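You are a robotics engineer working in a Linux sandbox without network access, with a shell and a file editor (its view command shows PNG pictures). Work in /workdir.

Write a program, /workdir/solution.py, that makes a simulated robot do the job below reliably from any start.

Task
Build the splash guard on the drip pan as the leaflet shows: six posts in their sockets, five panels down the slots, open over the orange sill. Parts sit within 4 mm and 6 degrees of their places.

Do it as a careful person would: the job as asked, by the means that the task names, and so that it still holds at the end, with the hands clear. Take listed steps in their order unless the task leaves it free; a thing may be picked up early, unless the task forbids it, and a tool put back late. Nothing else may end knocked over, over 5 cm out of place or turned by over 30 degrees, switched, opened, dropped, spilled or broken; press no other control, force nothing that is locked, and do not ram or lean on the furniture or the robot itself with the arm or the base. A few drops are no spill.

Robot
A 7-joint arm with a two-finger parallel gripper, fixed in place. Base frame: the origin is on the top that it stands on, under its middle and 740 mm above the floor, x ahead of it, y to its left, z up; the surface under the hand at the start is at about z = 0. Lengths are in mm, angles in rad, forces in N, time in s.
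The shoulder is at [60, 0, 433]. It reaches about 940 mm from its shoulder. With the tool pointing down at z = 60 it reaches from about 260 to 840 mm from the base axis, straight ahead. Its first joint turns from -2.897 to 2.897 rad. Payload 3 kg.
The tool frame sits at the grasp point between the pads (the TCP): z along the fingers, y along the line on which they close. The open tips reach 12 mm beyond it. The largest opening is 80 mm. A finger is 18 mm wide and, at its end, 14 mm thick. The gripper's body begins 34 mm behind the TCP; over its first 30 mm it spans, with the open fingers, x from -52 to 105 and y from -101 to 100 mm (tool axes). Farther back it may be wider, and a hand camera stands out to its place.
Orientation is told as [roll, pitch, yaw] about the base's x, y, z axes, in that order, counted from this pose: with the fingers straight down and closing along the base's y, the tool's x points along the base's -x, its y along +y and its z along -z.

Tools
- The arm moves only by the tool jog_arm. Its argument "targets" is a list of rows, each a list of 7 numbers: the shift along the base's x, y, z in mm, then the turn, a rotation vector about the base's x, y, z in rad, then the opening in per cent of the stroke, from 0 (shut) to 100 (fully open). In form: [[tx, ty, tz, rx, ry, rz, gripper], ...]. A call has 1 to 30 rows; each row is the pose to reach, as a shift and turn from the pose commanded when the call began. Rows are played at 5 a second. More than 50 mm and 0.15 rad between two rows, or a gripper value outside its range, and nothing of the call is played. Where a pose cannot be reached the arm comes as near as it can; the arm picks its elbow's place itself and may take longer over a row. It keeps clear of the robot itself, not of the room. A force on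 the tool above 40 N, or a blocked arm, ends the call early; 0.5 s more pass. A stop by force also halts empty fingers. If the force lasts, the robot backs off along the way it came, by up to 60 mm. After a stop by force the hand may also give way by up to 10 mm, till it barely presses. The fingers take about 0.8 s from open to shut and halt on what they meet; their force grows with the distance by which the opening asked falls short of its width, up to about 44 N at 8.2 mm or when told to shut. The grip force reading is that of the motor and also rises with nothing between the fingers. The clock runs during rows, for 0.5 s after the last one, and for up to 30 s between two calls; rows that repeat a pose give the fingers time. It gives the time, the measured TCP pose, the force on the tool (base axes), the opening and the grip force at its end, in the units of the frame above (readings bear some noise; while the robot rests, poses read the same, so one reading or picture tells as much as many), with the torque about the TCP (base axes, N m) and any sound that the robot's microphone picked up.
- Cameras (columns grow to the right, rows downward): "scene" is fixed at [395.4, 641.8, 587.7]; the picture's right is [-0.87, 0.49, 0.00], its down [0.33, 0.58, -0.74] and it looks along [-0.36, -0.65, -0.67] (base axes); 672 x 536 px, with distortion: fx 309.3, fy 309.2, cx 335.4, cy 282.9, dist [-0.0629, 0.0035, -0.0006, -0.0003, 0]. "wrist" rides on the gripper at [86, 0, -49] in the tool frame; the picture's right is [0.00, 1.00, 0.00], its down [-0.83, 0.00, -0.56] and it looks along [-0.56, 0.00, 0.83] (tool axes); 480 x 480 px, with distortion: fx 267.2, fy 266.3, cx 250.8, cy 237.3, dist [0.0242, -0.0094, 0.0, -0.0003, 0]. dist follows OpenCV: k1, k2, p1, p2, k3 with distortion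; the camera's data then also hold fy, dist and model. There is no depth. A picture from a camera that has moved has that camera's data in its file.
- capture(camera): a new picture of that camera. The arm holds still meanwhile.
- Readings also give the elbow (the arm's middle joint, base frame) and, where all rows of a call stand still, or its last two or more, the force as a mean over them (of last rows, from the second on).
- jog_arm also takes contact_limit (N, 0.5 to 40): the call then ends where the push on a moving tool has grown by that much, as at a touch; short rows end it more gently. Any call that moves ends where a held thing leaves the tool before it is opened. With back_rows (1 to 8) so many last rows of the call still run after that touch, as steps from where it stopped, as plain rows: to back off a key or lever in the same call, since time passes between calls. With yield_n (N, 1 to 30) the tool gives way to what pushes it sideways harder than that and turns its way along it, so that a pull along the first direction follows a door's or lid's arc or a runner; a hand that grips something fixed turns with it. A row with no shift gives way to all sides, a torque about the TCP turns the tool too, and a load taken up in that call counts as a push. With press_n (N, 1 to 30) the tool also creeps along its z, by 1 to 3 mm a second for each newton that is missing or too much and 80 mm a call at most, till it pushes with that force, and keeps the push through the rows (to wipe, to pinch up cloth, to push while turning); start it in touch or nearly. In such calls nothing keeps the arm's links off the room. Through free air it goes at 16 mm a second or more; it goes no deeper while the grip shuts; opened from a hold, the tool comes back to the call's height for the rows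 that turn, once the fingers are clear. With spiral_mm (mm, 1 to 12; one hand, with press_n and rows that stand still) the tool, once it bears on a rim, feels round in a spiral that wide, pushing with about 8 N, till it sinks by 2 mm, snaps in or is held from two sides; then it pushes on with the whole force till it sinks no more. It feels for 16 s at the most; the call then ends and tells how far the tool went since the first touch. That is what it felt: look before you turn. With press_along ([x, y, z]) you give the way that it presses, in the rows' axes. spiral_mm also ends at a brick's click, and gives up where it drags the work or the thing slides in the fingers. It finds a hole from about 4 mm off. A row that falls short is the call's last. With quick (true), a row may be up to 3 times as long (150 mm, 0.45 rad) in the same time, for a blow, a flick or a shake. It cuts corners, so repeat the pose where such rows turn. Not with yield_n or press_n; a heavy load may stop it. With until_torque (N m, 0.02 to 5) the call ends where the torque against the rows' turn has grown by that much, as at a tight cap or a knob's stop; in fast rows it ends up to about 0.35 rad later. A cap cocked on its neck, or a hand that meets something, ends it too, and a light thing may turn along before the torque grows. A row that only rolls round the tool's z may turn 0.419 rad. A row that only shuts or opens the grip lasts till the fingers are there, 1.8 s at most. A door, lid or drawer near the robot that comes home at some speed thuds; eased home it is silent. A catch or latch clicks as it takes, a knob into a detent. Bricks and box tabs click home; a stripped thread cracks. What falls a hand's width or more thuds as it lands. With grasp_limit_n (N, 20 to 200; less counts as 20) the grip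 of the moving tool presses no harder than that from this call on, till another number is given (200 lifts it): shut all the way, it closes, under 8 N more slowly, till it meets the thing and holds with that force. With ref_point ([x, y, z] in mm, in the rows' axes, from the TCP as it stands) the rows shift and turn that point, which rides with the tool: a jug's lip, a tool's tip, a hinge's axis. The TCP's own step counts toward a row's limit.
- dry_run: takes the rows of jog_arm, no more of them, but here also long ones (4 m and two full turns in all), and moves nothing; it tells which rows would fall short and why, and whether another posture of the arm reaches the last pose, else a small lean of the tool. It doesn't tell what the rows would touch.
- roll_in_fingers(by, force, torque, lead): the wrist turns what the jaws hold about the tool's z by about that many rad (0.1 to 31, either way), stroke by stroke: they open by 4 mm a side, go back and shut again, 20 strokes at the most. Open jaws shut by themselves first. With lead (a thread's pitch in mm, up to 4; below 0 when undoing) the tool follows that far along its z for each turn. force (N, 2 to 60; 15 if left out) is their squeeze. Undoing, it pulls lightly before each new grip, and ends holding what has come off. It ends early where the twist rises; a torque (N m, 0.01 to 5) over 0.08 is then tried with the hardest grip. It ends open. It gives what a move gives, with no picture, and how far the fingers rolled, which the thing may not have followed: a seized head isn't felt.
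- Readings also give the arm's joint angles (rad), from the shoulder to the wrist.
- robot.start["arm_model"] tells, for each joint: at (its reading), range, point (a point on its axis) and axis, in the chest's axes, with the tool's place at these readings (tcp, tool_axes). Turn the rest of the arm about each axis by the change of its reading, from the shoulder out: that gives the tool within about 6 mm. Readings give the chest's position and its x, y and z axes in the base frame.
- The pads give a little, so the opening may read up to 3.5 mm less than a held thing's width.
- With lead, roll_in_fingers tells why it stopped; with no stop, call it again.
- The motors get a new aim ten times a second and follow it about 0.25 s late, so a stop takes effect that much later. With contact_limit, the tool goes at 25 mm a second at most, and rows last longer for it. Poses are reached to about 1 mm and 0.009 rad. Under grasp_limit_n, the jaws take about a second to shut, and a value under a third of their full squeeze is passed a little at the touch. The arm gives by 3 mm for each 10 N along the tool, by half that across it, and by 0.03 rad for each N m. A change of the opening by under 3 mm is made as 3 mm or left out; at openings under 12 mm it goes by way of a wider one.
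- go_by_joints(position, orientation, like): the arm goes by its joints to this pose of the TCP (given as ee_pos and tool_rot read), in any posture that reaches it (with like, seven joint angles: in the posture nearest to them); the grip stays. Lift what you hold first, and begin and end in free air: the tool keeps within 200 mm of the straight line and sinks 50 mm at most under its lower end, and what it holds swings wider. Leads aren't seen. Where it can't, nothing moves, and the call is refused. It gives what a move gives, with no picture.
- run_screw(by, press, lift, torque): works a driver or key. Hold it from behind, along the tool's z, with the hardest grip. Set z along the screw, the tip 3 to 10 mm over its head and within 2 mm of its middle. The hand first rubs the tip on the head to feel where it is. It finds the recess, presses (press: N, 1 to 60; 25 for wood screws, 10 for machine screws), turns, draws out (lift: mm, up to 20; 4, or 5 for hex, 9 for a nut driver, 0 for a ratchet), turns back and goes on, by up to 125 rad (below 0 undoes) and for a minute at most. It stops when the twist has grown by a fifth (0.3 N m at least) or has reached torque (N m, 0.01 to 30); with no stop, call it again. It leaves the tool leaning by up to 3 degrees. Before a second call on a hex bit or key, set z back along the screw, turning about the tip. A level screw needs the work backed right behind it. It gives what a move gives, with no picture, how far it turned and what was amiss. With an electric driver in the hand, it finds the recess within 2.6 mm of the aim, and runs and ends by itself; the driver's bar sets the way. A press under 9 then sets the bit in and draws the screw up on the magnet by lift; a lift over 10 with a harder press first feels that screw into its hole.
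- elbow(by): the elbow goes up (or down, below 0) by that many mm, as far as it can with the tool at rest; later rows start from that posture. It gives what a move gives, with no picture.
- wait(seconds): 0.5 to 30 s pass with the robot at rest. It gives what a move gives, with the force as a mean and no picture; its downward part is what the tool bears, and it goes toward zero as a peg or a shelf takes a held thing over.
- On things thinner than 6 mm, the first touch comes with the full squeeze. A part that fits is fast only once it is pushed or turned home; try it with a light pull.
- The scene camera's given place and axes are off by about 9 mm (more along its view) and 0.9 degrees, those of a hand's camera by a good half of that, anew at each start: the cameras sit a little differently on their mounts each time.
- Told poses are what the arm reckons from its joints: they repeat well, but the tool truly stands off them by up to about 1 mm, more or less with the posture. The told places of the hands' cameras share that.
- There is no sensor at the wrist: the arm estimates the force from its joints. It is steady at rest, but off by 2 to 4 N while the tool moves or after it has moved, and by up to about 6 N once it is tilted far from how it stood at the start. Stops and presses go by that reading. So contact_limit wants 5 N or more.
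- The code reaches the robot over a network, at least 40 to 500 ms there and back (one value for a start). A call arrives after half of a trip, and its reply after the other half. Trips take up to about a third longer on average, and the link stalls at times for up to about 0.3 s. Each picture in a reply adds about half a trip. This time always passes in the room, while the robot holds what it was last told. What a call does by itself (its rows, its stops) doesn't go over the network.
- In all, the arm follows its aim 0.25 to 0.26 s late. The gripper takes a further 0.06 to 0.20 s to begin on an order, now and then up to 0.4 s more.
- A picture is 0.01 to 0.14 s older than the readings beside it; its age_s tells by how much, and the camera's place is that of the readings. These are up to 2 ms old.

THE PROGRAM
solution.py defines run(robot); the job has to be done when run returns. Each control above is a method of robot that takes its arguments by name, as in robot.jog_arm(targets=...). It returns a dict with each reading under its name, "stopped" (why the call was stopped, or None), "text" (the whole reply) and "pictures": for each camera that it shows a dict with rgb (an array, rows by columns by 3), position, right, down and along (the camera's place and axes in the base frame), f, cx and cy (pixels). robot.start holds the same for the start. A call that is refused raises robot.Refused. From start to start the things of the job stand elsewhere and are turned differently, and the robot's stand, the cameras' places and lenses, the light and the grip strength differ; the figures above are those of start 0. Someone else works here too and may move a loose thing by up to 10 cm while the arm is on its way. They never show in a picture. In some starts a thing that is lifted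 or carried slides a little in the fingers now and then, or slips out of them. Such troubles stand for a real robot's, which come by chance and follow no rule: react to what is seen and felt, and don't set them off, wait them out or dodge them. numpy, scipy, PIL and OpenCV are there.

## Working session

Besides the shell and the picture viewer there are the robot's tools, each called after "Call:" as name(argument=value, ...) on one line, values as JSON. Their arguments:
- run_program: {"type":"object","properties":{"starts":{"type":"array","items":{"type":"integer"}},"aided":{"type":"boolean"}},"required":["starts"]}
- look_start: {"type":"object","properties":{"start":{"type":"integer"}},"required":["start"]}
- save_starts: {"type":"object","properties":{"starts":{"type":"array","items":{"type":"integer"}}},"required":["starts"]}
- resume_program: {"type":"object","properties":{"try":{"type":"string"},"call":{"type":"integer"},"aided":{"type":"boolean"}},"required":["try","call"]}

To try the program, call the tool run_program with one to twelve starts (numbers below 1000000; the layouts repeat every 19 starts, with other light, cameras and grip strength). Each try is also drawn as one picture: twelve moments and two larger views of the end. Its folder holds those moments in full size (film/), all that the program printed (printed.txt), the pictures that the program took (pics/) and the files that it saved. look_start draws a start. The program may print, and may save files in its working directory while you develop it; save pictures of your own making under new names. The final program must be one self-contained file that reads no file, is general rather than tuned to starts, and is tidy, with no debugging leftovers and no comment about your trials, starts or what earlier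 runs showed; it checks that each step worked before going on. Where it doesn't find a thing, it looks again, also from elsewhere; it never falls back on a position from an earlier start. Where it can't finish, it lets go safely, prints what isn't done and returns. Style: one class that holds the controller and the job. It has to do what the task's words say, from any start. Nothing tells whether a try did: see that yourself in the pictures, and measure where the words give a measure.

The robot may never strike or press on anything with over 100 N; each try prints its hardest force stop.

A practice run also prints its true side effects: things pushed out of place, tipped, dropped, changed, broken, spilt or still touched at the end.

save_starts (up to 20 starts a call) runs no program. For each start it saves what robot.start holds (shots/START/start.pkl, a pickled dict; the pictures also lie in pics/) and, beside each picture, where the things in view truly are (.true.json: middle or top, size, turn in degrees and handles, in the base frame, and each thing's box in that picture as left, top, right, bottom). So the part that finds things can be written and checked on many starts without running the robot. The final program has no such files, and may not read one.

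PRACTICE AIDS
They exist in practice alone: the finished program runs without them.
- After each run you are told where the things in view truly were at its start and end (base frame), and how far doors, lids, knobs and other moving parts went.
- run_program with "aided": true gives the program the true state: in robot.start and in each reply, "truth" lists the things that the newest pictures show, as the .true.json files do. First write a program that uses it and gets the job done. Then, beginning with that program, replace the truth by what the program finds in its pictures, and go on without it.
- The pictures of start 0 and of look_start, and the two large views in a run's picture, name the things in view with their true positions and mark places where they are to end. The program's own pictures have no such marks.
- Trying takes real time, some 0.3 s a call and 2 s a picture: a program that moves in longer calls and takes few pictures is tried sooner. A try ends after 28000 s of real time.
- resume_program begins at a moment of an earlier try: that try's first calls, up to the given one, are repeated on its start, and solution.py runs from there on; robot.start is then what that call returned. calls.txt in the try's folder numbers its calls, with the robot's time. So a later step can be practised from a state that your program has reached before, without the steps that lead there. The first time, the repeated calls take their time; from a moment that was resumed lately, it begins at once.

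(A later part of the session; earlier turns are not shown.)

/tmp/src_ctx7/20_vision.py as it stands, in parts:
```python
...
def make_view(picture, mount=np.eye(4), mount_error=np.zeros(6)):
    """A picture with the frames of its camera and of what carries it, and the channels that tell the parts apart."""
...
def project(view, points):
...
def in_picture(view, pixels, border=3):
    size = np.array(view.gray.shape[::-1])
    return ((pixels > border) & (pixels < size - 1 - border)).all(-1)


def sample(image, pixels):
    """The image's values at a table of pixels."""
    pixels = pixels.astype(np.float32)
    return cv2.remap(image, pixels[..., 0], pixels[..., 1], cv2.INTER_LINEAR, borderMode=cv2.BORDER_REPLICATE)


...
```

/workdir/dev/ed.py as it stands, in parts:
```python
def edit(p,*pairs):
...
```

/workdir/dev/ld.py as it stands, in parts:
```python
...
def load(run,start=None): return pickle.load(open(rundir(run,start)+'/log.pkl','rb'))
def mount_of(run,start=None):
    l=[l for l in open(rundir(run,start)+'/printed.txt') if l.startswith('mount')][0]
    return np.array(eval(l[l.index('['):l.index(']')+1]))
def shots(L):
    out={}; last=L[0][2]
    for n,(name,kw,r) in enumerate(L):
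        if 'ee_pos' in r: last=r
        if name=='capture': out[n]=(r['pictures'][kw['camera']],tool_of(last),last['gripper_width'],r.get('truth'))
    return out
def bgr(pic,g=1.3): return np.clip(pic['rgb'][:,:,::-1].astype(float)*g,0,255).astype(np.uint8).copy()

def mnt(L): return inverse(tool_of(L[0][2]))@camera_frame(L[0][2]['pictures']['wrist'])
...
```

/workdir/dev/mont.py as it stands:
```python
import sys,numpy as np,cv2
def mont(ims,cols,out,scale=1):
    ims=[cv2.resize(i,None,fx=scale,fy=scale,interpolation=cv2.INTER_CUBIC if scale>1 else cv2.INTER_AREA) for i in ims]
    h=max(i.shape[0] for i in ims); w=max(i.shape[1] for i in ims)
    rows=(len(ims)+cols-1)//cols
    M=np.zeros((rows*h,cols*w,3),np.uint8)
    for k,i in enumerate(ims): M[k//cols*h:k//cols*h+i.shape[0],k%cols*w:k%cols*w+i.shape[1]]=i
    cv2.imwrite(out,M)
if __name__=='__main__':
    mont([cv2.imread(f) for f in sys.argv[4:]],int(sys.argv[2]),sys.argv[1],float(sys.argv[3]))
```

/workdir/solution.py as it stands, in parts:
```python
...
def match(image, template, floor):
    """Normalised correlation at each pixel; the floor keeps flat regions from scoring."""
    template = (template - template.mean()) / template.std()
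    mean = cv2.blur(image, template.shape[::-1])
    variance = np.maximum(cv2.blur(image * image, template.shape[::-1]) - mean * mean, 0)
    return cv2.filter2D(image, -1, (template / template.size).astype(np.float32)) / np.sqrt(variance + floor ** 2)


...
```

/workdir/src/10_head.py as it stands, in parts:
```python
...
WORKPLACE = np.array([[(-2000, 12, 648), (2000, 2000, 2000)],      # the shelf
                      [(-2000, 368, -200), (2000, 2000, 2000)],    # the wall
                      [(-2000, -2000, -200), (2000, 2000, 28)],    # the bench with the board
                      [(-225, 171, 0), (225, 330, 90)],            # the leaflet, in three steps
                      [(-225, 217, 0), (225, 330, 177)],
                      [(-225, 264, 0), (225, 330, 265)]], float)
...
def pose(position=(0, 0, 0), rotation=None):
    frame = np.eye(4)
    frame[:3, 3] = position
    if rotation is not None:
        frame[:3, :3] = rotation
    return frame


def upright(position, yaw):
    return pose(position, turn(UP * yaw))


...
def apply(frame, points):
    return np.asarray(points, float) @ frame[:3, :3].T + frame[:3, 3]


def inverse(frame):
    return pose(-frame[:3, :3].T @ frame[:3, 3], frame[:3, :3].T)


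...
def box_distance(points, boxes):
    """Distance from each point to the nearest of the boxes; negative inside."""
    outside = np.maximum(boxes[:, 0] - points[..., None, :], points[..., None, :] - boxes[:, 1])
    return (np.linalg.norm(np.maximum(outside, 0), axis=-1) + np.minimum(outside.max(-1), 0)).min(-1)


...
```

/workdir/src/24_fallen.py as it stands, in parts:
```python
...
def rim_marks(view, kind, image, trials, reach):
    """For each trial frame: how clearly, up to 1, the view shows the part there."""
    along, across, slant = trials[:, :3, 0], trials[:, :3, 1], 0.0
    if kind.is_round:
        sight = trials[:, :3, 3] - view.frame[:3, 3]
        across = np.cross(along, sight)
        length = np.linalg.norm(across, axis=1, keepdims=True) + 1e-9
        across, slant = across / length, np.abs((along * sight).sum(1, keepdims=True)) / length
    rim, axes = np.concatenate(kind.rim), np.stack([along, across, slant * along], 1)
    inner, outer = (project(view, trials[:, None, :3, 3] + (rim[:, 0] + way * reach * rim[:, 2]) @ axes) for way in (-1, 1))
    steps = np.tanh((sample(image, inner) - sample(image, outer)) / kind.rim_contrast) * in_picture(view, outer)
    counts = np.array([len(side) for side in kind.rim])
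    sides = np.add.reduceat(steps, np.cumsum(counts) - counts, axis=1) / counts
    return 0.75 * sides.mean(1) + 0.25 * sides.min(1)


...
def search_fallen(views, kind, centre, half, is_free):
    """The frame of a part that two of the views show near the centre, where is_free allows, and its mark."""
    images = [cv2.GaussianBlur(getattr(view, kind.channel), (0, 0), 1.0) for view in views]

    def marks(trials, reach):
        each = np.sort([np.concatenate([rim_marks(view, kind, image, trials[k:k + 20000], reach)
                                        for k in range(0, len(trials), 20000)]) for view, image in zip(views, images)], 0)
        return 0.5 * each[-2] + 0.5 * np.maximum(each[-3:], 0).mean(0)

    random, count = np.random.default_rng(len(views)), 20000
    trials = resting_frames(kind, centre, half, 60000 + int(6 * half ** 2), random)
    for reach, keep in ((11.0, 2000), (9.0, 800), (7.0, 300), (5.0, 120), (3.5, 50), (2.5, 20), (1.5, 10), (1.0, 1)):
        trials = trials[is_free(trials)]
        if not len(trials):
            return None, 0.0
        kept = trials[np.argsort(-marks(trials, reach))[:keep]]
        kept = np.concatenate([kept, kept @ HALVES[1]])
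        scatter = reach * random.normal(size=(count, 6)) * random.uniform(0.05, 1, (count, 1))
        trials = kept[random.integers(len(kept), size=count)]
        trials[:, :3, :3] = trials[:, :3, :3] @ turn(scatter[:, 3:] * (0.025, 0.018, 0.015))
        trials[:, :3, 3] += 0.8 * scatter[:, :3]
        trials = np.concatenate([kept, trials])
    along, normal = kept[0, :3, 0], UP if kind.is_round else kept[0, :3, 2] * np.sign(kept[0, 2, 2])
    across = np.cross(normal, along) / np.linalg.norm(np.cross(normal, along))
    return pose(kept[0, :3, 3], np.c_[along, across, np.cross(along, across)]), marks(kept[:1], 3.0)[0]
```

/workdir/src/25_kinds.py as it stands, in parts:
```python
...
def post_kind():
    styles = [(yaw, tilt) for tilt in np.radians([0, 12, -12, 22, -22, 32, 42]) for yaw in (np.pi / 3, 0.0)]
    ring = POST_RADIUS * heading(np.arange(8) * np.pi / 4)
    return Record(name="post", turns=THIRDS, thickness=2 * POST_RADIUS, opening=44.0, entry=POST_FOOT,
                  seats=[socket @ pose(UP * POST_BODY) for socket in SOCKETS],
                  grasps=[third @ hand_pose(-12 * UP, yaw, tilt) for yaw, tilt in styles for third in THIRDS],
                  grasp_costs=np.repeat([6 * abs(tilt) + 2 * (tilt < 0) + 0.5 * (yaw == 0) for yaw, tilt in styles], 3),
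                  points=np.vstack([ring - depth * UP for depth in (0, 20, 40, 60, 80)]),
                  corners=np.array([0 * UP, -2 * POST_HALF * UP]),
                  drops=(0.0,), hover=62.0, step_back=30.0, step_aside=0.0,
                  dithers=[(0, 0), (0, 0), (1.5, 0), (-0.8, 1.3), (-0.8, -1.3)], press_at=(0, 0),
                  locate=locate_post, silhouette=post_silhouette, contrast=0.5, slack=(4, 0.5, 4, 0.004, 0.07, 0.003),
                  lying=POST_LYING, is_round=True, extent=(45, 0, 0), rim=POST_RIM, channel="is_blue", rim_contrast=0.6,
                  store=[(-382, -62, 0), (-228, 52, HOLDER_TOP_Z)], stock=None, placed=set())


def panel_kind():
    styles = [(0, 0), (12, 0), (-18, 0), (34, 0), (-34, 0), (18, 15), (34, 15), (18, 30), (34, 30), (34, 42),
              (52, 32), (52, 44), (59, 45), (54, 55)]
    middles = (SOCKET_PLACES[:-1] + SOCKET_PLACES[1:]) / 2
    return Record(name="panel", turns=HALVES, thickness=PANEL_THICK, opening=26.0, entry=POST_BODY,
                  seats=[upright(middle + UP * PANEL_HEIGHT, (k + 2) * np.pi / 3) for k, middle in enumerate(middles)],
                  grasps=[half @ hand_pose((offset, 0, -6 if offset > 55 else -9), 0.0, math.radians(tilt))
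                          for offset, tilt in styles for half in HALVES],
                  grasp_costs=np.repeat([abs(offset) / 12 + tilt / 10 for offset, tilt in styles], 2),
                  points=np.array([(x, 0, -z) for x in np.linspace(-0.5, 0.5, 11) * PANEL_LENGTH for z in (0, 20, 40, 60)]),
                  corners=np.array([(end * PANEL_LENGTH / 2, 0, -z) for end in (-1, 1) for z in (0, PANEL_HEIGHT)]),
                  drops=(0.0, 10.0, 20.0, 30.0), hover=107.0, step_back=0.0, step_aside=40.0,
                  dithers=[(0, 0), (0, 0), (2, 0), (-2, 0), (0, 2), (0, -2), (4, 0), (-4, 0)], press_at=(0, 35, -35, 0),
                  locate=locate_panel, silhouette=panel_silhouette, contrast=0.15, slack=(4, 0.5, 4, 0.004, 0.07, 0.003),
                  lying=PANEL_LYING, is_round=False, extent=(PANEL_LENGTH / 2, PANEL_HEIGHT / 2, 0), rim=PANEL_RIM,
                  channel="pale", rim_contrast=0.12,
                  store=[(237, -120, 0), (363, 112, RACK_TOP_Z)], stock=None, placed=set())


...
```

```bash
cd /workdir && python3 - <<'EOF'
exec(open('/workdir/dev/ld.py').read())
L=load(35,44); S=shots(L)
print([n for n in S if n>260])
ns=[n for n in S if n in (208,215,271,276,290,298,327)]+[n for n in S if 283<n<298 and n!=290][:4]+[n for n in S if 321<n<327][:1]
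print(ns)
mont([bgr(S[n][0]) for n in ns],4,'/tmp/m.png',0.8)
for n in (186,192,202,208,215,271,276):
    print(n,[(x['centre'],x['yaw'],x['tilt']) for x in S[n][3] if 'panel' in x['name'] and x['centre'][1]<-80])
EOF
```

```text
[268, 271, 276, 279, 283, 285, 288, 290, 293, 301, 303, 305, 308, 311, 317, 319, 321, 323, 325, 327, 330, 332, 334, 336, 339, 341, 343, 345, 347, 351, 357, 360, 363, 368, 377, 382, 387, 389]
[208, 215, 271, 276, 290, 327, 285, 288, 293, 323]
186 [([211.0, -93.0, 48.0], -135.0, 0), ([245.0, -127.0, 48.0], -135.0, 0), ([275.0, -168.0, 62.0], -133.0, 14)]
192 [([211.0, -93.0, 48.0], -135.0, 0), ([245.0, -127.0, 48.0], -135.0, 0), ([275.0, -168.0, 62.0], -133.0, 14)]
202 [([211.0, -93.0, 48.0], -135.0, 0), ([245.0, -127.0, 48.0], -135.0, 0), ([274.0, -181.0, 64.0], -134.0, 17)]
208 [([211.0, -93.0, 48.0], -135.0, 0), ([245.0, -127.0, 48.0], -135.0, 0), ([274.0, -181.0, 64.0], -134.0, 17)]
215 [([211.0, -93.0, 48.0], -135.0, 0), ([245.0, -127.0, 48.0], -135.0, 0), ([274.0, -181.0, 64.0], -134.0, 17)]
271 [([274.0, -181.0, 64.0], -133.0, 17)]
276 [([274.0, -181.0, 64.0], -133.0, 17)]
```

View /tmp/m.png

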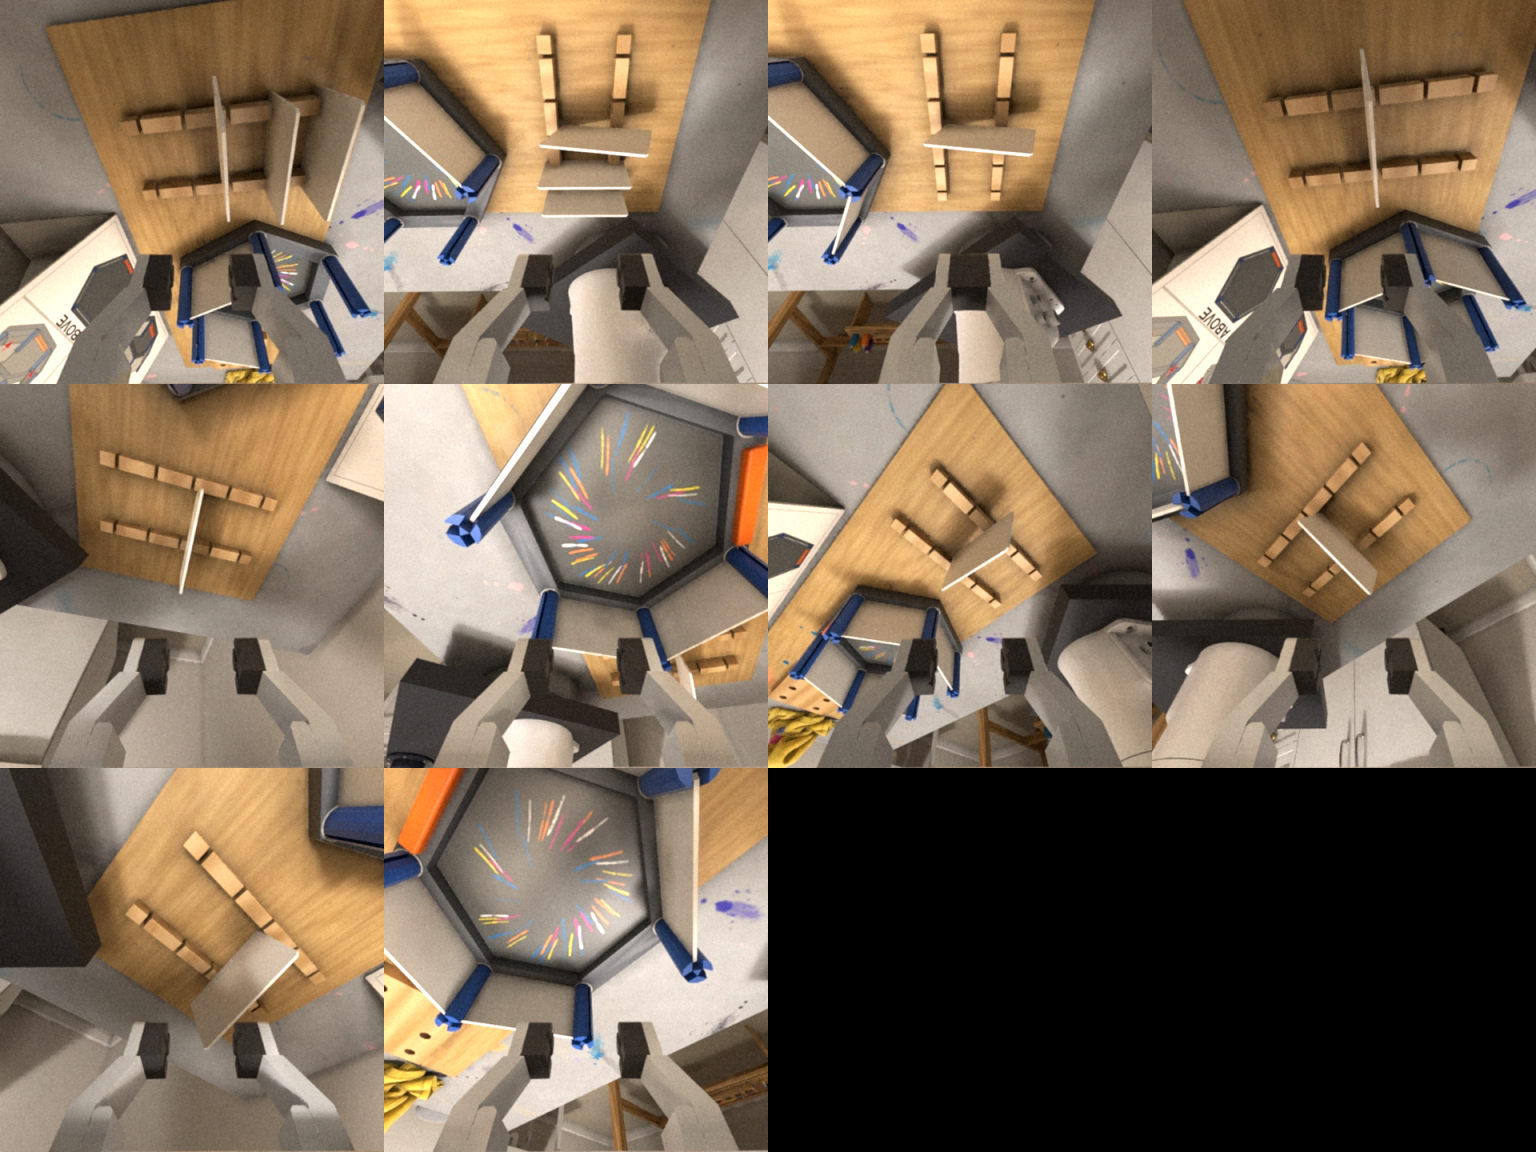

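```bash
cd /workdir && cat dev/t_fallen.py; grep -c search_fallen runs/*/printed.txt | grep -v ':0'; grep -n "pale\|is_blue" src/20_vision.py; sed -n 1,75p src/20_vision.py
```

```text
exec(open('/workdir/dev/ld.py').read())
import time
K={'post':Record(is_round=True,rim=POST_RIM,channel='is_blue',rim_contrast=0.6,extent=np.array([45,0,0]),thickness=24),'panel':Record(is_round=False,rim=PANEL_RIM,channel='pale',rim_contrast=0.12,extent=np.array([62,40,0]),thickness=3)}
for run,st,want,ns,c in ((27,34,'panel',(238,241,236),(330,-100)),(27,36,'panel',(232,235),(350,-150)),(20,29,'panel',(243,249),(84,-280)),(20,31,'post',(110,136),(755,380)),(19,21,'panel',(248,253),(156,-260)),(12,6,'post',(95,99),(554,160)),(20,28,'post',(13,33),(700,300)),(20,28,'panel',(136,142),(300,-100))):
    L=load(run,st); S=shots(L); m=(mnt(L),mount_of(run,st)); ns=[min(S,key=lambda k:abs(k-n)) for n in ns]
    V=[make_view(S[n][0],*m) for n in ns]; t=time.process_time()
    known=np.array([x['centre'] for n in ns for x in (S[n][3] or []) if want in x['name'] and x['tilt']<3]+[(0,0,999)])
    f,mk=search_fallen(V,K[want],np.array(c,float),200,lambda F:(F[:,2,3]>-3)&(np.linalg.norm(F[:,None,:3,3]-known,axis=2).min(1)>30)); t=time.process_time()-t
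    T=[(x['centre'],x['tilt'],x['yaw']) for n in ns for x in (S[n][3] or []) if want in x['name'] and x['tilt']>3][:1]
    print(st,ns,f'{t:.1f}s',T,(f[:3,3].round(1),np.degrees(Rotation.from_matrix(f[:3,:3]).as_euler('xyz')).round(1),round(mk,2),[float(rim_marks(v,K[want],cv2.GaussianBlur(getattr(v,K[want].channel),(0,0),1.0),f[None],3.0).round(2)[0]) for v in V]))
runs/028_start6/printed.txt:2
runs/029_start31/printed.txt:12
runs/030_start36/printed.txt:79
runs/031_start21/printed.txt:2
runs/032_start34/printed.txt:2
runs/033_start21/printed.txt:16
runs/034_start21/printed.txt:14
runs/035_start44/printed.txt:10
13:    is_blue = ((blue > 1.25 * red + 4) & (blue > 1.15 * green + 2)).astype(np.float32)
17:                  pale=np.log(blue + 10) - 0.55 * np.log(red + 10) - 0.5 * is_blue, is_blue=is_blue,
333:            flat, covered = rectify(view, cv2.blur(view.is_blue, (3, 3)), grid + height * UP)
# ---------------------------------------------------------------- pictures

def camera_frame(picture):
    axes = np.c_[picture["right"], picture["down"], picture["along"]]
    return pose(picture["position"], Rotation.from_matrix(axes).as_matrix())


def make_view(picture, mount=np.eye(4), mount_error=np.zeros(6)):
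    """A picture with the frames of its camera and of what carries it, and the channels that tell the parts apart."""
    rgb, told = picture["rgb"].astype(np.float32), camera_frame(picture)
    matrix = np.array([[picture["f"], 0, picture["cx"]], [0, picture.get("fy", picture["f"]), picture["cy"]], [0, 0, 1]])
    red, green, blue = np.moveaxis(rgb, 2, 0)
    is_blue = ((blue > 1.25 * red + 4) & (blue > 1.15 * green + 2)).astype(np.float32)
    return Record(told=told, frame=nudged(told, mount_error), tool=told @ inverse(mount), matrix=matrix,
                  distortion=np.array(picture.get("dist", np.zeros(5)), float), rgb=rgb, gray=rgb.mean(2),
                  blue=blue - 0.75 * red, white=np.log(0.7 * blue + 0.3 * green + 10),
                  pale=np.log(blue + 10) - 0.55 * np.log(red + 10) - 0.5 * is_blue, is_blue=is_blue,
                  is_orange=((red > 1.55 * green + 6) & (red > 2.2 * blue) & (red > 60)).astype(np.float32))


def project(view, points):
    local = (np.asarray(points, float) - view.frame[:3, 3]) @ view.frame[:3, :3]
    depth = np.maximum(local[..., 2], 1e-3)
    x, y = local[..., 0] / depth, local[..., 1] / depth
    r2 = np.minimum(x * x + y * y, 3.0)
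    k1, k2, p1, p2, k3 = view.distortion
    radial = 1 + r2 * (k1 + r2 * (k2 + r2 * k3))
    u = x * radial + 2 * p1 * x * y + p2 * (r2 + 2 * x * x)
    v = y * radial + p1 * (r2 + 2 * y * y) + 2 * p2 * x * y
    return np.stack([view.matrix[0, 0] * u + view.matrix[0, 2], view.matrix[1, 1] * v + view.matrix[1, 2]], -1)


def rays(view, pixels):
    flat = cv2.undistortPoints(np.asarray(pixels, float).reshape(-1, 1, 2), view.matrix, view.distortion)[:, 0]
    return np.c_[flat, np.ones(len(flat))] @ view.frame[:3, :3].T


def on_plane(view, pixels, height):
    directions = rays(view, pixels)
    return view.frame[:3, 3] + directions * (height - view.frame[2, 3]) / np.minimum(directions[:, 2:], -1e-3)


def in_picture(view, pixels, border=3):
    size = np.array(view.gray.shape[::-1])
    return ((pixels > border) & (pixels < size - 1 - border)).all(-1)


def sample(image, pixels):
    """The image's values at a table of pixels."""
    pixels = pixels.astype(np.float32)
    return cv2.remap(image, pixels[..., 0], pixels[..., 1], cv2.INTER_LINEAR, borderMode=cv2.BORDER_REPLICATE)


def plan_grid(frame, half_x, half_y, step):
    """Points of the frame's x-y plane, laid out as a picture."""
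    x, y = np.meshgrid(np.arange(-half_x, half_x + step / 2, step), np.arange(-half_y, half_y + step / 2, step))
    return apply(frame, np.stack([x, y, np.zeros_like(x)], -1))


def rectify(view, image, grid):
    """The image as it lies on the grid's points, and where it covers them."""
    pixels = project(view, grid)
    return sample(image, pixels), in_picture(view, pixels, 1)


def match(image, template, floor):
    """Normalised correlation at each pixel; the floor keeps flat regions from scoring."""
    template = (template - template.mean()) / template.std()
    mean = cv2.blur(image, template.shape[::-1])
    variance = np.maximum(cv2.blur(image * image, template.shape[::-1]) - mean * mean, 0)
    return cv2.filter2D(image, -1, (template / template.size).astype(np.float32)) / np.sqrt(variance + floor ** 2)


def peaks(score, spacing, least, most):
    """The best local maxima, as (row, column)."""
```

```bash
cd /workdir && cat > dev/mk_fset.py <<'EOF'
"""collects view sets of search_fallen calls -> /tmp/fset.pkl"""
exec(open('/workdir/dev/ld.py').read())
import re,os
out=[]
ORIG={30:(27,36),31:(19,21),32:(27,34),33:(19,21),34:(19,21),28:(12,6),29:(20,31)}
for d in sorted(glob.glob('/workdir/runs/0[3-9]*')):
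    run=int(os.path.basename(d)[:3]); st=int(d.split('start')[1]); txt=open(d+'/printed.txt').read()
    if 'search_fallen' not in txt or not os.path.exists(d+'/log.pkl'): continue
    L=load(run,st)
    try: me=mount_of(*ORIG.get(run,(run,st)))
    except IndexError:
        me=np.array(eval(open(d+'/solution.py').read().split('RESUME=')[1].split('\n')[0])[2]) if os.path.exists(d+'/solution.py') else None
    if me is None: continue
    if 'ee_pos' not in L[0][2] or 'wrist' not in L[0][2]['pictures']: m=mnt(load(*ORIG[run]))
    else: m=mnt(L)
    S=shots(L); T={}
    for _,_,r in L:
        for x in r.get('truth') or []: T[x['name']]=x
    k=0
    for l in txt.split('\n'):
        g=re.match(r'search_fallen@(\d+) n=(\d) \((\[.*?\]), (\[.*?\])\) mark ([\d.]+)',l)
        if not g: continue
        n,c=int(g[1]),int(g[2]); ns=[x for x in S if x<=n][-c:]
        parts={tuple(x['centre']):x for j in ns for x in S[j][3] or [] if 'guard panel' in x['name']}
        k+=1
        if run in (30,33,34) and k>(24 if run==30 else 2) and not (run==34 and k in (5,6,7,8)): continue
        out.append(dict(tag=f'{run}_{st}@{n}',pics=[S[j][0] for j in ns],mount=(m,me),found=(eval(g[3]),eval(g[4]),float(g[5])),parts=list(parts.values()),
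                        board=T['splash guard kit board'],pan=T['hexagonal drip pan']))
pickle.dump(out,open('/tmp/fset.pkl','wb'))
for o in out:
    loose=[(x['centre'],x['tilt'],x['yaw']) for x in o['parts'] if 3<x['tilt']<177]
    print(o['tag'],o['found'],loose[:1])
EOF
python3 dev/mk_fset.py; ls runs/034_start21
```

```text
30_36@11 ([457.0, -128.2, 24.3], [-4.1, -7.9, -102.4], 0.93) [([458.0, -129.0, 22.0], 95, -102.0)]
30_36@17 ([458.0, -128.6, 23.0], [-5.1, -7.7, -102.5], 1.0) [([458.0, -129.0, 22.0], 95, -102.0)]
30_36@58 ([539.4, -176.7, 81.3], [-33.9, 57.4, 134.8], 0.51) []
30_36@64 ([546.6, -162.8, 97.6], [-40.0, -53.3, -46.9], 0.32) []
30_36@75 ([284.5, -114.9, 29.8], [-2.4, -1.8, 135.5], 0.48) []
30_36@94 ([294.3, -122.8, 22.2], [10.8, 0.0, 134.9], 0.47) []
30_36@102 ([531.1, 225.1, 15.1], [-0.7, 2.0, 155.2], 0.48) []
30_36@108 ([488.3, 196.9, 40.2], [-45.2, -0.5, -19.4], 0.46) []
30_36@114 ([529.9, 225.8, 15.7], [3.3, -4.8, -24.9], 0.49) []
30_36@120 ([504.6, 223.6, 43.4], [-8.0, 24.8, 24.3], 0.35) []
30_36@140 ([673.4, -42.7, 37.0], [-9.2, 9.4, 47.8], 0.46) []
30_36@146 ([669.8, -36.3, 42.6], [-55.3, 9.0, 45.4], 0.52) []
30_36@152 ([542.4, -173.7, 83.1], [25.8, -51.8, -46.9], 0.45) []
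30_36@158 ([555.0, -160.1, 112.0], [-81.9, -53.7, -17.2], 0.3) []
30_36@167 ([293.5, -123.2, 22.5], [5.6, 3.5, 132.6], 0.49) []
30_36@169 ([294.5, -122.5, 21.9], [5.9, 2.4, 132.7], 0.47) []
30_36@184 ([538.2, -177.4, 82.4], [-38.5, 49.3, 130.7], 0.42) []
30_36@190 ([505.5, -196.3, 41.6], [-78.4, 3.1, -160.6], 0.3) []
30_36@196 ([294.2, -123.6, 25.1], [-1.5, -1.0, -45.5], 0.5) []
30_36@210 ([292.8, -123.7, 23.3], [4.2, 2.0, 134.9], 0.48) []
30_36@216 ([424.6, 203.0, 22.6], [12.9, 0.5, 43.8], 0.4) []
30_36@223 ([419.5, 192.7, 31.1], [-19.2, 14.8, -121.0], 0.44) []
30_36@229 ([692.8, 273.8, 28.8], [-5.4, -1.2, 136.2], 0.5) []
30_36@235 ([694.1, 273.4, 28.0], [10.5, 0.5, -43.9], 0.46) []
31_21@10 ([129.0, -269.2, 29.4], [4.2, 13.2, 64.7], 1.0) [([129.0, -269.0, 28.0], 85, -115.0)]
31_21@31 ([128.6, -268.5, 29.8], [-4.8, -14.0, -115.2], 1.0) [([129.0, -269.0, 28.0], 85, -115.0)]
32_34@11 ([374.0, -44.6, 62.6], [-89.4, -9.8, -132.6], 0.62) [([374.0, -44.0, 59.0], 12, -131.0)]
32_34@17 ([375.3, -44.1, 64.0], [-89.9, -12.6, -131.0], 0.78) [([374.0, -44.0, 59.0], 12, -131.0)]
33_21@15 ([129.4, -268.6, 30.3], [6.7, 13.8, 64.9], 1.0) [([129.0, -269.0, 28.0], 85, -115.0)]
33_21@30 ([128.6, -268.8, 29.9], [-4.5, -14.4, -115.3], 1.0) [([129.0, -269.0, 28.0], 85, -115.0)]
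34_21@15 ([129.3, -268.5, 30.1], [-6.5, -14.3, -115.1], 1.0) [([129.0, -269.0, 28.0], 85, -115.0)]
34_21@30 ([128.6, -268.7, 30.0], [4.6, 14.2, 64.9], 1.0) [([129.0, -269.0, 28.0], 85, -115.0)]
34_21@156 ([143.7, -275.4, 31.1], [1.9, -1.1, 63.7], 1.0) [([143.0, -275.0, 30.0], 90, -116.0)]
34_21@171 ([142.8, -275.0, 31.5], [-0.4, -0.1, -115.9], 1.0) [([143.0, -275.0, 30.0], 90, -116.0)]
34_21@248 ([383.6, -86.4, 26.3], [3.4, 5.2, -168.6], 0.99) [([384.0, -86.0, 25.0], 85, -169.0)]
34_21@254 ([383.1, -85.8, 26.5], [-5.4, -5.5, 10.8], 0.99) [([384.0, -86.0, 25.0], 85, -169.0)]
35_44@290 ([238.2, -137.6, 25.9], [-5.3, -12.8, -40.7], 0.48) [([274.0, -181.0, 64.0], 17, -133.0)]
35_44@298 ([272.3, -181.4, 60.6], [87.1, 16.3, 46.1], 0.48) [([274.0, -181.0, 64.0], 17, -133.0)]
35_44@305 ([233.9, -135.1, 27.2], [0.2, -5.4, 134.3], 0.56) [([274.0, -181.0, 64.0], 17, -133.0)]
35_44@315 ([273.4, -180.3, 66.1], [87.7, -16.1, -132.3], 0.55) [([274.0, -181.0, 64.0], 17, -133.0)]
35_44@321 ([406.2, 92.8, 42.6], [-15.1, 2.0, 48.2], 0.49) [([274.0, -181.0, 64.0], 17, -133.0)]
35_44@327 ([397.2, 102.7, 33.6], [24.6, 0.7, -134.5], 0.63) [([274.0, -181.0, 64.0], 17, -133.0)]
35_44@339 ([402.9, 98.2, 41.1], [19.2, -2.3, -130.9], 0.5) [([274.0, -181.0, 64.0], 17, -133.0)]
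35_44@345 ([401.9, 98.3, 34.7], [-21.4, 0.0, 47.6], 0.57) [([274.0, -181.0, 64.0], 17, -133.0)]
35_44@357 ([232.6, -132.5, 26.0], [-1.1, -5.5, 136.8], 0.53) [([274.0, -181.0, 64.0], 17, -133.0)]
35_44@368 ([274.6, -181.7, 62.7], [-86.5, 17.2, 46.7], 0.64) [([274.0, -181.0, 64.0], 17, -133.0)]
calls.txt
film
film.png
log.pkl
notes.pkl
pics
printed.txt
solution.py
```

```bash
cd /workdir && cat > dev/t_fmark.py <<'EOF'
exec(open('/workdir/dev/ld.py').read())
F=pickle.load(open('/tmp/fset.pkl','rb'))
def frame(p,e): return pose(p,Rotation.from_euler('xyz',np.radians(e)).as_matrix())
def sides(view,f,reach=2.0,c=0.12):
    image=np.log(cv2.GaussianBlur(view.rgb,(0,0),0.9)+15); out=[]
    half=np.array([62.5,40])
    for k,(a,b) in enumerate((((-56,40),(56,40)),((-56,-40),(56,-40)),((62.5,-35),(62.5,35)),((-62.5,-35),(-62.5,35)))):
        P=np.c_[np.linspace(a,b,16),np.zeros(16)]; t=(P[-1]-P[0]); t/=np.linalg.norm(t)
        on=project(view,apply(f,P)); al=project(view,apply(f,P+t))-on; al/=np.linalg.norm(al,axis=1,keepdims=True); ac=al[:,::-1]*(1,-1)
        best=[]
        for sh in np.arange(-2.5,2.6,0.5):
            o=on+sh*ac; s=lambda q:sample(image,q[None])[0]
            d=np.linalg.norm(s(o+reach*ac)-s(o-reach*ac),axis=1)-np.linalg.norm(s(o+reach*al)-s(o-reach*al),axis=1)
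            best.append((np.tanh(np.maximum(d,0)/c)*in_picture(view,on)).mean())
        out.append(max(best))
    return np.array(out)
for o in F:
    V=[make_view(p,*o['mount']) for p in o['pics']]; f=frame(*o['found'][:2])
    loose=[x for x in o['parts'] if 3<x['tilt']<177]
    true=bool(loose) and np.linalg.norm(np.array(loose[0]['centre'])-f[:3,3])<12
    cases=[(f,true)]
    if o['tag'].startswith('35') and not true and loose: cases.append((frame([274.6,-181.7,63.5],[-87,17.2,46.7]),True))
    for f,true in cases:
        S=np.array([sides(v,f) for v in V])
        print(o['tag'].ljust(10),'T' if true else '-',o['found'][2],'min/view',np.sort(S.min(1))[::-1],'side 2nd best',np.sort(S,0)[-2].min().round(2),'mean',S.mean(0).min().round(2))
EOF
python3 dev/t_fmark.py
```

```text
30_36@11   T 0.93 min/view [1.   1.   0.37] side 2nd best 1.0 mean 0.79
30_36@17   T 1.0 min/view [1. 1. 1.] side 2nd best 1.0 mean 1.0
30_36@58   - 0.51 min/view [0.36 0.21 0.18] side 2nd best 0.24 mean 0.26
30_36@64   - 0.32 min/view [0.31 0.1  0.1 ] side 2nd best 0.1 mean 0.29
30_36@75   - 0.48 min/view [0.28 0.23 0.21] side 2nd best 0.28 mean 0.28
30_36@94   - 0.47 min/view [0.37 0.26 0.24] side 2nd best 0.35 mean 0.33
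30_36@102  - 0.48 min/view [0.18 0.13 0.11] side 2nd best 0.13 mean 0.14
30_36@108  - 0.46 min/view [0.19 0.18 0.12] side 2nd best 0.18 mean 0.16
30_36@114  - 0.49 min/view [0.27 0.12 0.02] side 2nd best 0.12 mean 0.14
30_36@120  - 0.35 min/view [0.33 0.22 0.08] side 2nd best 0.33 mean 0.32
30_36@140  - 0.46 min/view [0.31 0.26 0.  ] side 2nd best 0.26 mean 0.24
30_36@146  - 0.52 min/view [0.22 0.18 0.14] side 2nd best 0.22 mean 0.27
30_36@152  - 0.45 min/view [0.35 0.22 0.22] side 2nd best 0.22 mean 0.26
30_36@158  - 0.3 min/view [0.22 0.16 0.12] side 2nd best 0.16 mean 0.17
30_36@167  - 0.49 min/view [0.35 0.26 0.  ] side 2nd best 0.32 mean 0.31
30_36@169  - 0.47 min/view [0.35 0.26 0.  ] side 2nd best 0.32 mean 0.31
30_36@184  - 0.42 min/view [0.36 0.34 0.08] side 2nd best 0.34 mean 0.26
30_36@190  - 0.3 min/view [0.19 0.16 0.15] side 2nd best 0.19 mean 0.19
30_36@196  - 0.5 min/view [0.39 0.33 0.29] side 2nd best 0.33 mean 0.34
30_36@210  - 0.48 min/view [0.34 0.28 0.26] side 2nd best 0.28 mean 0.32
30_36@216  - 0.4 min/view [0.15 0.11 0.08] side 2nd best 0.12 mean 0.12
30_36@223  - 0.44 min/view [0.2  0.08 0.06] side 2nd best 0.11 mean 0.19
30_36@229  - 0.5 min/view [0.31 0.28 0.24] side 2nd best 0.28 mean 0.28
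30_36@235  - 0.46 min/view [0.24 0.22 0.07] side 2nd best 0.22 mean 0.18
31_21@10   T 1.0 min/view [1. 1. 1.] side 2nd best 1.0 mean 1.0
31_21@31   T 1.0 min/view [1. 1. 1.] side 2nd best 1.0 mean 1.0
32_34@11   T 0.62 min/view [0.66 0.62 0.59] side 2nd best 0.66 mean 0.75
32_34@17   T 0.78 min/view [0.89 0.86 0.64] side 2nd best 0.86 mean 0.81
33_21@15   T 1.0 min/view [1.   1.   0.98] side 2nd best 1.0 mean 0.99
33_21@30   T 1.0 min/view [1.   1.   0.97] side 2nd best 1.0 mean 0.99
34_21@15   T 1.0 min/view [1.   1.   0.98] side 2nd best 1.0 mean 0.99
34_21@30   T 1.0 min/view [1.   1.   0.97] side 2nd best 1.0 mean 0.99
34_21@156  T 1.0 min/view [1.   0.99 0.98] side 2nd best 0.99 mean 0.99
34_21@171  T 1.0 min/view [1. 1. 1.] side 2nd best 1.0 mean 1.0
34_21@248  T 0.99 min/view [1.   1.   0.92] side 2nd best 1.0 mean 0.97
34_21@254  T 0.99 min/view [1. 1. 1.] side 2nd best 1.0 mean 1.0
35_44@290  - 0.48 min/view [0.49 0.48 0.4 ] side 2nd best 0.48 mean 0.46
35_44@290  T 0.48 min/view [0.75 0.43 0.35] side 2nd best 0.43 mean 0.56
35_44@298  T 0.48 min/view [0.99 0.37 0.24] side 2nd best 0.82 mean 0.73
35_44@305  - 0.56 min/view [0.46 0.43 0.41] side 2nd best 0.43 mean 0.43
35_44@305  T 0.56 min/view [0.93 0.66 0.25] side 2nd best 0.66 mean 0.64
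35_44@315  T 0.55 min/view [0.99 0.92 0.8 ] side 2nd best 0.92 mean 0.92
35_44@321  - 0.49 min/view [0.26 0.21 0.13] side 2nd best 0.21 mean 0.2
35_44@321  T 0.49 min/view [0.43 0.   0.  ] side 2nd best 0.0 mean 0.16
35_44@327  - 0.63 min/view [0.49 0.26 0.18] side 2nd best 0.26 mean 0.31
35_44@327  T 0.63 min/view [0.29 0.   0.  ] side 2nd best 0.0 mean 0.1
35_44@339  - 0.5 min/view [0.28 0.24 0.22] side 2nd best 0.24 mean 0.25
35_44@339  T 0.5 min/view [0.58 0.   0.  ] side 2nd best 0.0 mean 0.32
35_44@345  - 0.57 min/view [0.31 0.24 0.15] side 2nd best 0.24 mean 0.23
35_44@345  T 0.57 min/view [0. 0. 0.] side 2nd best 0.0 mean 0.0
35_44@357  - 0.53 min/view [0.46 0.4  0.31] side 2nd best 0.4 mean 0.39
35_44@357  T 0.53 min/view [0.93 0.68 0.4 ] side 2nd best 0.68 mean 0.69
35_44@368  T 0.64 min/view [0.93 0.91 0.79] side 2nd best 0.91 mean 0.9
```

```bash
cd /workdir && cat > /tmp/t3.py <<'EOF'
exec(open('/workdir/dev/ld.py').read())
import os
for d in sorted(glob.glob('/workdir/runs/0[23]*')):
    run=int(os.path.basename(d)[:3]); st=int(d.split('start')[1])
    if run not in (20,27,35): continue
    L=load(run,st); S=shots(L); m=(mnt(L),mount_of(run,st)); T={}
    for _,_,r in L:
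        for x in r.get('truth') or []: T[x['name']]=x
    B=T['splash guard kit board']; board=upright((*B['centre'][:2],0),np.radians(B['yaw']))
    n=int([l for l in open(d+'/printed.txt') if l.startswith('survey_rack')][0].split('@')[1].split()[0])
    v=make_view(S[n][0],*m); lg=np.log(cv2.GaussianBlur(v.rgb,(0,0),1)+10)
    def col(P):
        px=project(v,apply(board,P)); px=px[in_picture(v,px)]
        if not len(px): return 'none'
        c=np.median(sample(lg,px[None])[0],0); return f"{c[2]-c[0]:+.2f}/{c[1]-c[0]:+.2f}/{c[0]:.1f}"
    xs=np.linspace(260,340,9)
    print(run,st,'face',[col([(x,y,78) for x in xs]) for y in (-100,92)],'rail',col([(255,y,28) for y in np.linspace(-110,100,30)]),'wood',col([(410,y,8) for y in np.linspace(-100,100,9)]),'bench',col([(470,y,0) for y in np.linspace(-100,100,9)]))
EOF
python3 /tmp/t3.py
```

```text
20 28 face ['-0.23/-0.06/4.7', '-0.12/-0.03/5.1'] rail -0.33/-0.12/4.7 wood -0.62/-0.20/4.5 bench -0.07/-0.00/4.3
20 29 face ['-0.33/-0.12/4.8', '-0.20/-0.07/5.3'] rail -0.45/-0.18/4.8 wood -0.74/-0.26/5.0 bench -0.15/-0.06/4.7Traceback (most recent call last):
  File "/tmp/t3.py", line 10, in <module>
    n=int([l for l in open(d+'/printed.txt') if l.startswith('survey_rack')][0].split('@')[1].split()[0])
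          ~~~~~~~~~~~~~~~~~~~~~~~~~~~~~~~~~~~~~~~~~~~~~~~~~~~~~~~~~~~~~~~~~~^^^
IndexError: list index out of range
```

```bash
cd /workdir && sed -i "s/    if run not in (20,27,35): continue/    if run not in (19,20,27,35) or 'survey_rack' not in open(d+'\/printed.txt').read(): continue/; s/runs\/0\[23\]/runs\/0[123]/" /tmp/t3.py && python3 /tmp/t3.py
```

```text
19 21 face ['-0.37/-0.16/4.8', '-0.20/-0.09/5.4'] rail -0.44/-0.19/4.9 wood -0.75/-0.28/4.9 bench -0.18/-0.08/4.8
19 22 face ['-0.33/-0.14/4.8', '-0.25/-0.12/5.3'] rail -0.45/-0.21/4.9 wood -0.70/-0.29/4.9 bench -0.16/-0.07/4.6
19 23 face ['-0.27/-0.10/4.8', '-0.21/-0.08/5.2'] rail -0.41/-0.19/4.8 wood -0.68/-0.23/4.8 bench -0.11/-0.03/4.5
19 24 face ['-0.26/-0.08/4.8', '-0.16/-0.05/5.2'] rail -0.35/-0.13/4.7 wood -0.65/-0.22/4.8 bench -0.09/-0.02/4.5
19 25 face ['-0.30/-0.12/4.9', '-0.28/-0.12/5.2'] rail -0.37/-0.17/4.9 wood -0.70/-0.25/5.1 bench -0.15/-0.06/4.8
19 26 face ['-0.32/-0.13/4.9', '-0.16/-0.07/5.4'] rail -0.43/-0.19/4.9 wood -0.73/-0.27/4.9 bench -0.16/-0.06/4.6
19 52 face ['-0.28/-0.10/4.8', '-0.12/-0.03/5.3'] rail -0.37/-0.15/4.7 wood -0.69/-0.23/4.8 bench -0.13/-0.03/4.5
20 28 face ['-0.23/-0.06/4.7', '-0.12/-0.03/5.1'] rail -0.33/-0.12/4.7 wood -0.62/-0.20/4.5 bench -0.07/-0.00/4.3
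20 29 face ['-0.33/-0.12/4.8', '-0.20/-0.07/5.3'] rail -0.45/-0.18/4.8 wood -0.74/-0.26/5.0 bench -0.15/-0.06/4.7
20 32 face ['-0.34/-0.12/4.7', '-0.29/-0.12/5.0'] rail -0.46/-0.16/4.7 wood -0.73/-0.26/4.5 bench -0.19/-0.06/4.4
20 40 face ['-0.28/-0.08/4.8', '-0.14/-0.04/5.4'] rail -0.38/-0.13/4.9 wood -0.68/-0.23/4.9 bench -0.10/-0.01/4.8
20 71 face ['-0.30/-0.12/4.9', '-0.16/-0.06/5.5'] rail -0.39/-0.17/4.9 wood -0.68/-0.25/4.9 bench -0.14/-0.06/4.7
27 34 face ['-0.24/-0.08/4.8', '-0.13/-0.04/5.2'] rail -0.34/-0.13/4.8 wood -0.59/-0.20/5.0 bench -0.06/-0.01/4.8
27 35 face ['-0.25/-0.08/4.8', '-0.12/-0.03/5.2'] rail -0.39/-0.15/4.7 wood -0.63/-0.21/5.0 bench -0.09/-0.02/4.8
27 36 face ['-0.35/-0.13/4.8', '-0.23/-0.09/5.2'] rail -0.44/-0.19/4.8 wood -0.70/-0.26/4.7 bench -0.17/-0.08/4.5
27 37 face ['-0.32/-0.12/5.0', '-0.16/-0.05/5.5'] rail -0.41/-0.17/5.0 wood -0.70/-0.24/5.2 bench -0.14/-0.06/5.0
27 46 face ['-0.33/-0.11/4.7', '-0.19/-0.06/5.1'] rail -0.45/-0.18/4.8 wood -0.72/-0.24/4.6 bench -0.18/-0.04/4.4
27 48 face ['-0.32/-0.12/4.9', '-0.19/-0.07/5.4'] rail -0.42/-0.17/4.8 wood -0.71/-0.25/5.1 bench -0.17/-0.07/4.8
27 50 face ['-0.28/-0.11/4.7', '-0.20/-0.08/5.1'] rail -0.37/-0.15/4.7 wood -0.67/-0.24/4.6 bench -0.14/-0.05/4.4
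27 90 face ['-0.30/-0.11/4.8', '-0.15/-0.05/5.3'] rail -0.38/-0.15/4.7 wood -0.68/-0.23/4.8 bench -0.13/-0.04/4.5
35 33 face ['-0.33/-0.13/5.0', '-0.19/-0.07/5.5'] rail -0.41/-0.18/5.0 wood -0.71/-0.27/5.0 bench -0.17/-0.06/4.7
35 43 face ['-0.23/-0.08/5.1', '-0.09/-0.03/5.5'] rail -0.34/-0.14/5.0 wood -0.63/-0.23/5.1 bench -0.09/-0.03/4.8
35 44 face ['-0.30/-0.13/4.9', '-0.19/-0.08/5.5'] rail -0.41/-0.19/4.9 wood -0.69/-0.25/5.1 bench -0.14/-0.06/4.8
35 59 face ['-0.23/-0.08/4.7', '-0.08/-0.01/5.3'] rail -0.28/-0.10/4.8 wood -0.59/-0.19/4.8 bench -0.01/+0.01/4.7
```

```bash
cd /workdir && cp src/24_fallen.py /tmp/24_old.py && python3 - <<'EOF'
exec(open('/workdir/dev/ed.py').read())
edit('/workdir/src/20_vision.py',
("pale=np.log(blue + 10) - 0.55 * np.log(red + 10) - 0.5 * is_blue, is_blue=is_blue,",
 "is_pale=np.clip((blue + 10) / (red + 10) * 10 - 5.7, 0, 1) * (1 - is_blue) * (red > 40), is_blue=is_blue,"))
edit('/workdir/src/24_fallen.py',
("    steps = np.tanh((sample(image, inner) - sample(image, outer)) / kind.rim_contrast) * in_picture(view, outer)\n",
 """    inside, outside = sample(image, inner), sample(image, outer)
    contrast = kind.rim_contrast * np.linalg.norm(inside[..., 1:] - outside[..., 1:], axis=2)
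    steps = inside[..., 0] * np.maximum(1 - outside[..., 0], np.tanh(contrast)) * in_picture(view, outer)
"""),
("return 0.75 * sides.mean(1) + 0.25 * sides.min(1)","return (1 - WMIN) * sides.mean(1) + WMIN * sides.min(1)"),
("images = [cv2.GaussianBlur(getattr(view, kind.channel), (0, 0), 1.0) for view in views]",
 "images = [cv2.GaussianBlur(np.dstack([getattr(view, kind.channel), np.log(view.rgb + 15)]), (0, 0), 1.0) for view in views]"))
edit('/workdir/src/25_kinds.py',('channel="is_blue", rim_contrast=0.6','channel="is_blue", rim_contrast=0.0'),('channel="pale", rim_contrast=0.12','channel="is_pale", rim_contrast=4.0'))
EOF
cat > dev/t_fs.py <<'EOF'
import os; os.environ['OMP_NUM_THREADS']='1'
exec(open('/workdir/dev/ld.py').read())
import time
cv2.setNumThreads(1)
F=pickle.load(open('/tmp/fset.pkl','rb')); kind=panel_kind(); WMIN=0.25
for a in sys.argv[1:]: exec(a)
res=[]; t=time.process_time()
for o in F:
    if o['tag'] in('33_21@15','33_21@30','34_21@15','34_21@30','34_21@171','30_36@169','30_36@64','30_36@158','30_36@190','30_36@120','30_36@235','30_36@223'): continue
    V=[make_view(p,*o['mount']) for p in o['pics']]
    far=V[0].frame[2,3]>280
    c=np.mean([v.frame[:3,3]+(130 if far else 110)*-v.tool[:3,0] for v in V[:3 if far else 1]],0)
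    if not far: c=np.array(o['found'][0])
    board=upright((*o['board']['centre'][:2],0),np.radians(o['board']['yaw']))
    taken=np.array([x['centre'] for x in o['parts'] if not 3<x['tilt']<177]+[(0,0,-999)])
    def is_free(frames):
        places = frames[:, :3, 3]; local = apply(inverse(board), places)
        lowest = places[:, 2] - np.abs(frames[:, 2, :3]) @ kind.extent - kind.thickness / 2
        return ((np.linalg.norm((places[:, None] - taken) * (1, 1, 0.4), axis=2).min(1) > 26) & (lowest > -6) & (box_distance(local, WORKPLACE[3:4] + [(0, 20, 0), (0, 0, 200)]) > 0))
    f,mk=search_fallen(V,kind,c,220 if far else 50,is_free)
    loose=[x for x in o['parts'] if 3<x['tilt']<177 and np.abs(np.array(x['centre'])-c)[:2].max()<(220 if far else 50)]
    err=np.linalg.norm(np.array(loose[0]['centre'])-f[:3,3]) if loose else None
    res.append((o['tag'],far,mk,err,f))
print(sys.argv[1:],f'{(time.process_time()-t)/len(res):.1f}s each')
print(' true :',' '.join(f"{g}{'F' if far else 'C'}:{mk:.2f}/{e:.0f}" for g,far,mk,e,f in res if e is not None))
print(' false:',' '.join(f"{g.split('@')[1]}{'F' if far else 'C'}:{mk:.2f}" for g,far,mk,e,f in res if e is None))
EOF
(python3 dev/t_fs.py WMIN=0.25 & python3 dev/t_fs.py WMIN=0.5; wait)
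```

```text
['WMIN=0.25'] 5.2s each
 true : 30_36@11F:0.92/2 30_36@17C:1.00/1 31_21@10F:1.00/1 31_21@31C:1.00/1 32_34@11F:0.59/2 32_34@17C:0.66/6 34_21@156F:1.00/1 34_21@248F:0.99/1 34_21@254C:1.00/1 35_44@290F:0.45/202 35_44@298F:0.54/195 35_44@305F:0.53/223 35_44@315F:0.78/1 35_44@357F:0.54/216 35_44@368C:0.85/1
 false: 58F:0.65 75F:0.51 94C:0.42 102F:0.66 108C:0.67 114F:0.67 140F:0.64 146C:0.51 152F:0.61 167F:0.54 184F:0.64 196F:0.48 210C:0.37 216F:0.66 229F:0.63 321F:0.77 327C:0.77 339F:0.76 345C:0.72
['WMIN=0.5'] 5.2s each
 true : 30_36@11F:0.90/2 30_36@17C:1.00/1 31_21@10F:1.00/1 31_21@31C:1.00/1 32_34@11F:0.52/2 32_34@17C:0.61/6 34_21@156F:1.00/1 34_21@248F:0.99/2 34_21@254C:1.00/1 35_44@290F:0.39/202 35_44@298F:0.65/1 35_44@305F:0.48/226 35_44@315F:0.75/2 35_44@357F:0.51/200 35_44@368C:0.82/1
 false: 58F:0.58 75F:0.46 94C:0.34 102F:0.56 108C:0.56 114F:0.58 140F:0.60 146C:0.58 152F:0.61 167F:0.41 184F:0.60 196F:0.42 210C:0.28 216F:0.61 229F:0.61 321F:0.68 327C:0.69 339F:0.67 345C:0.68
```

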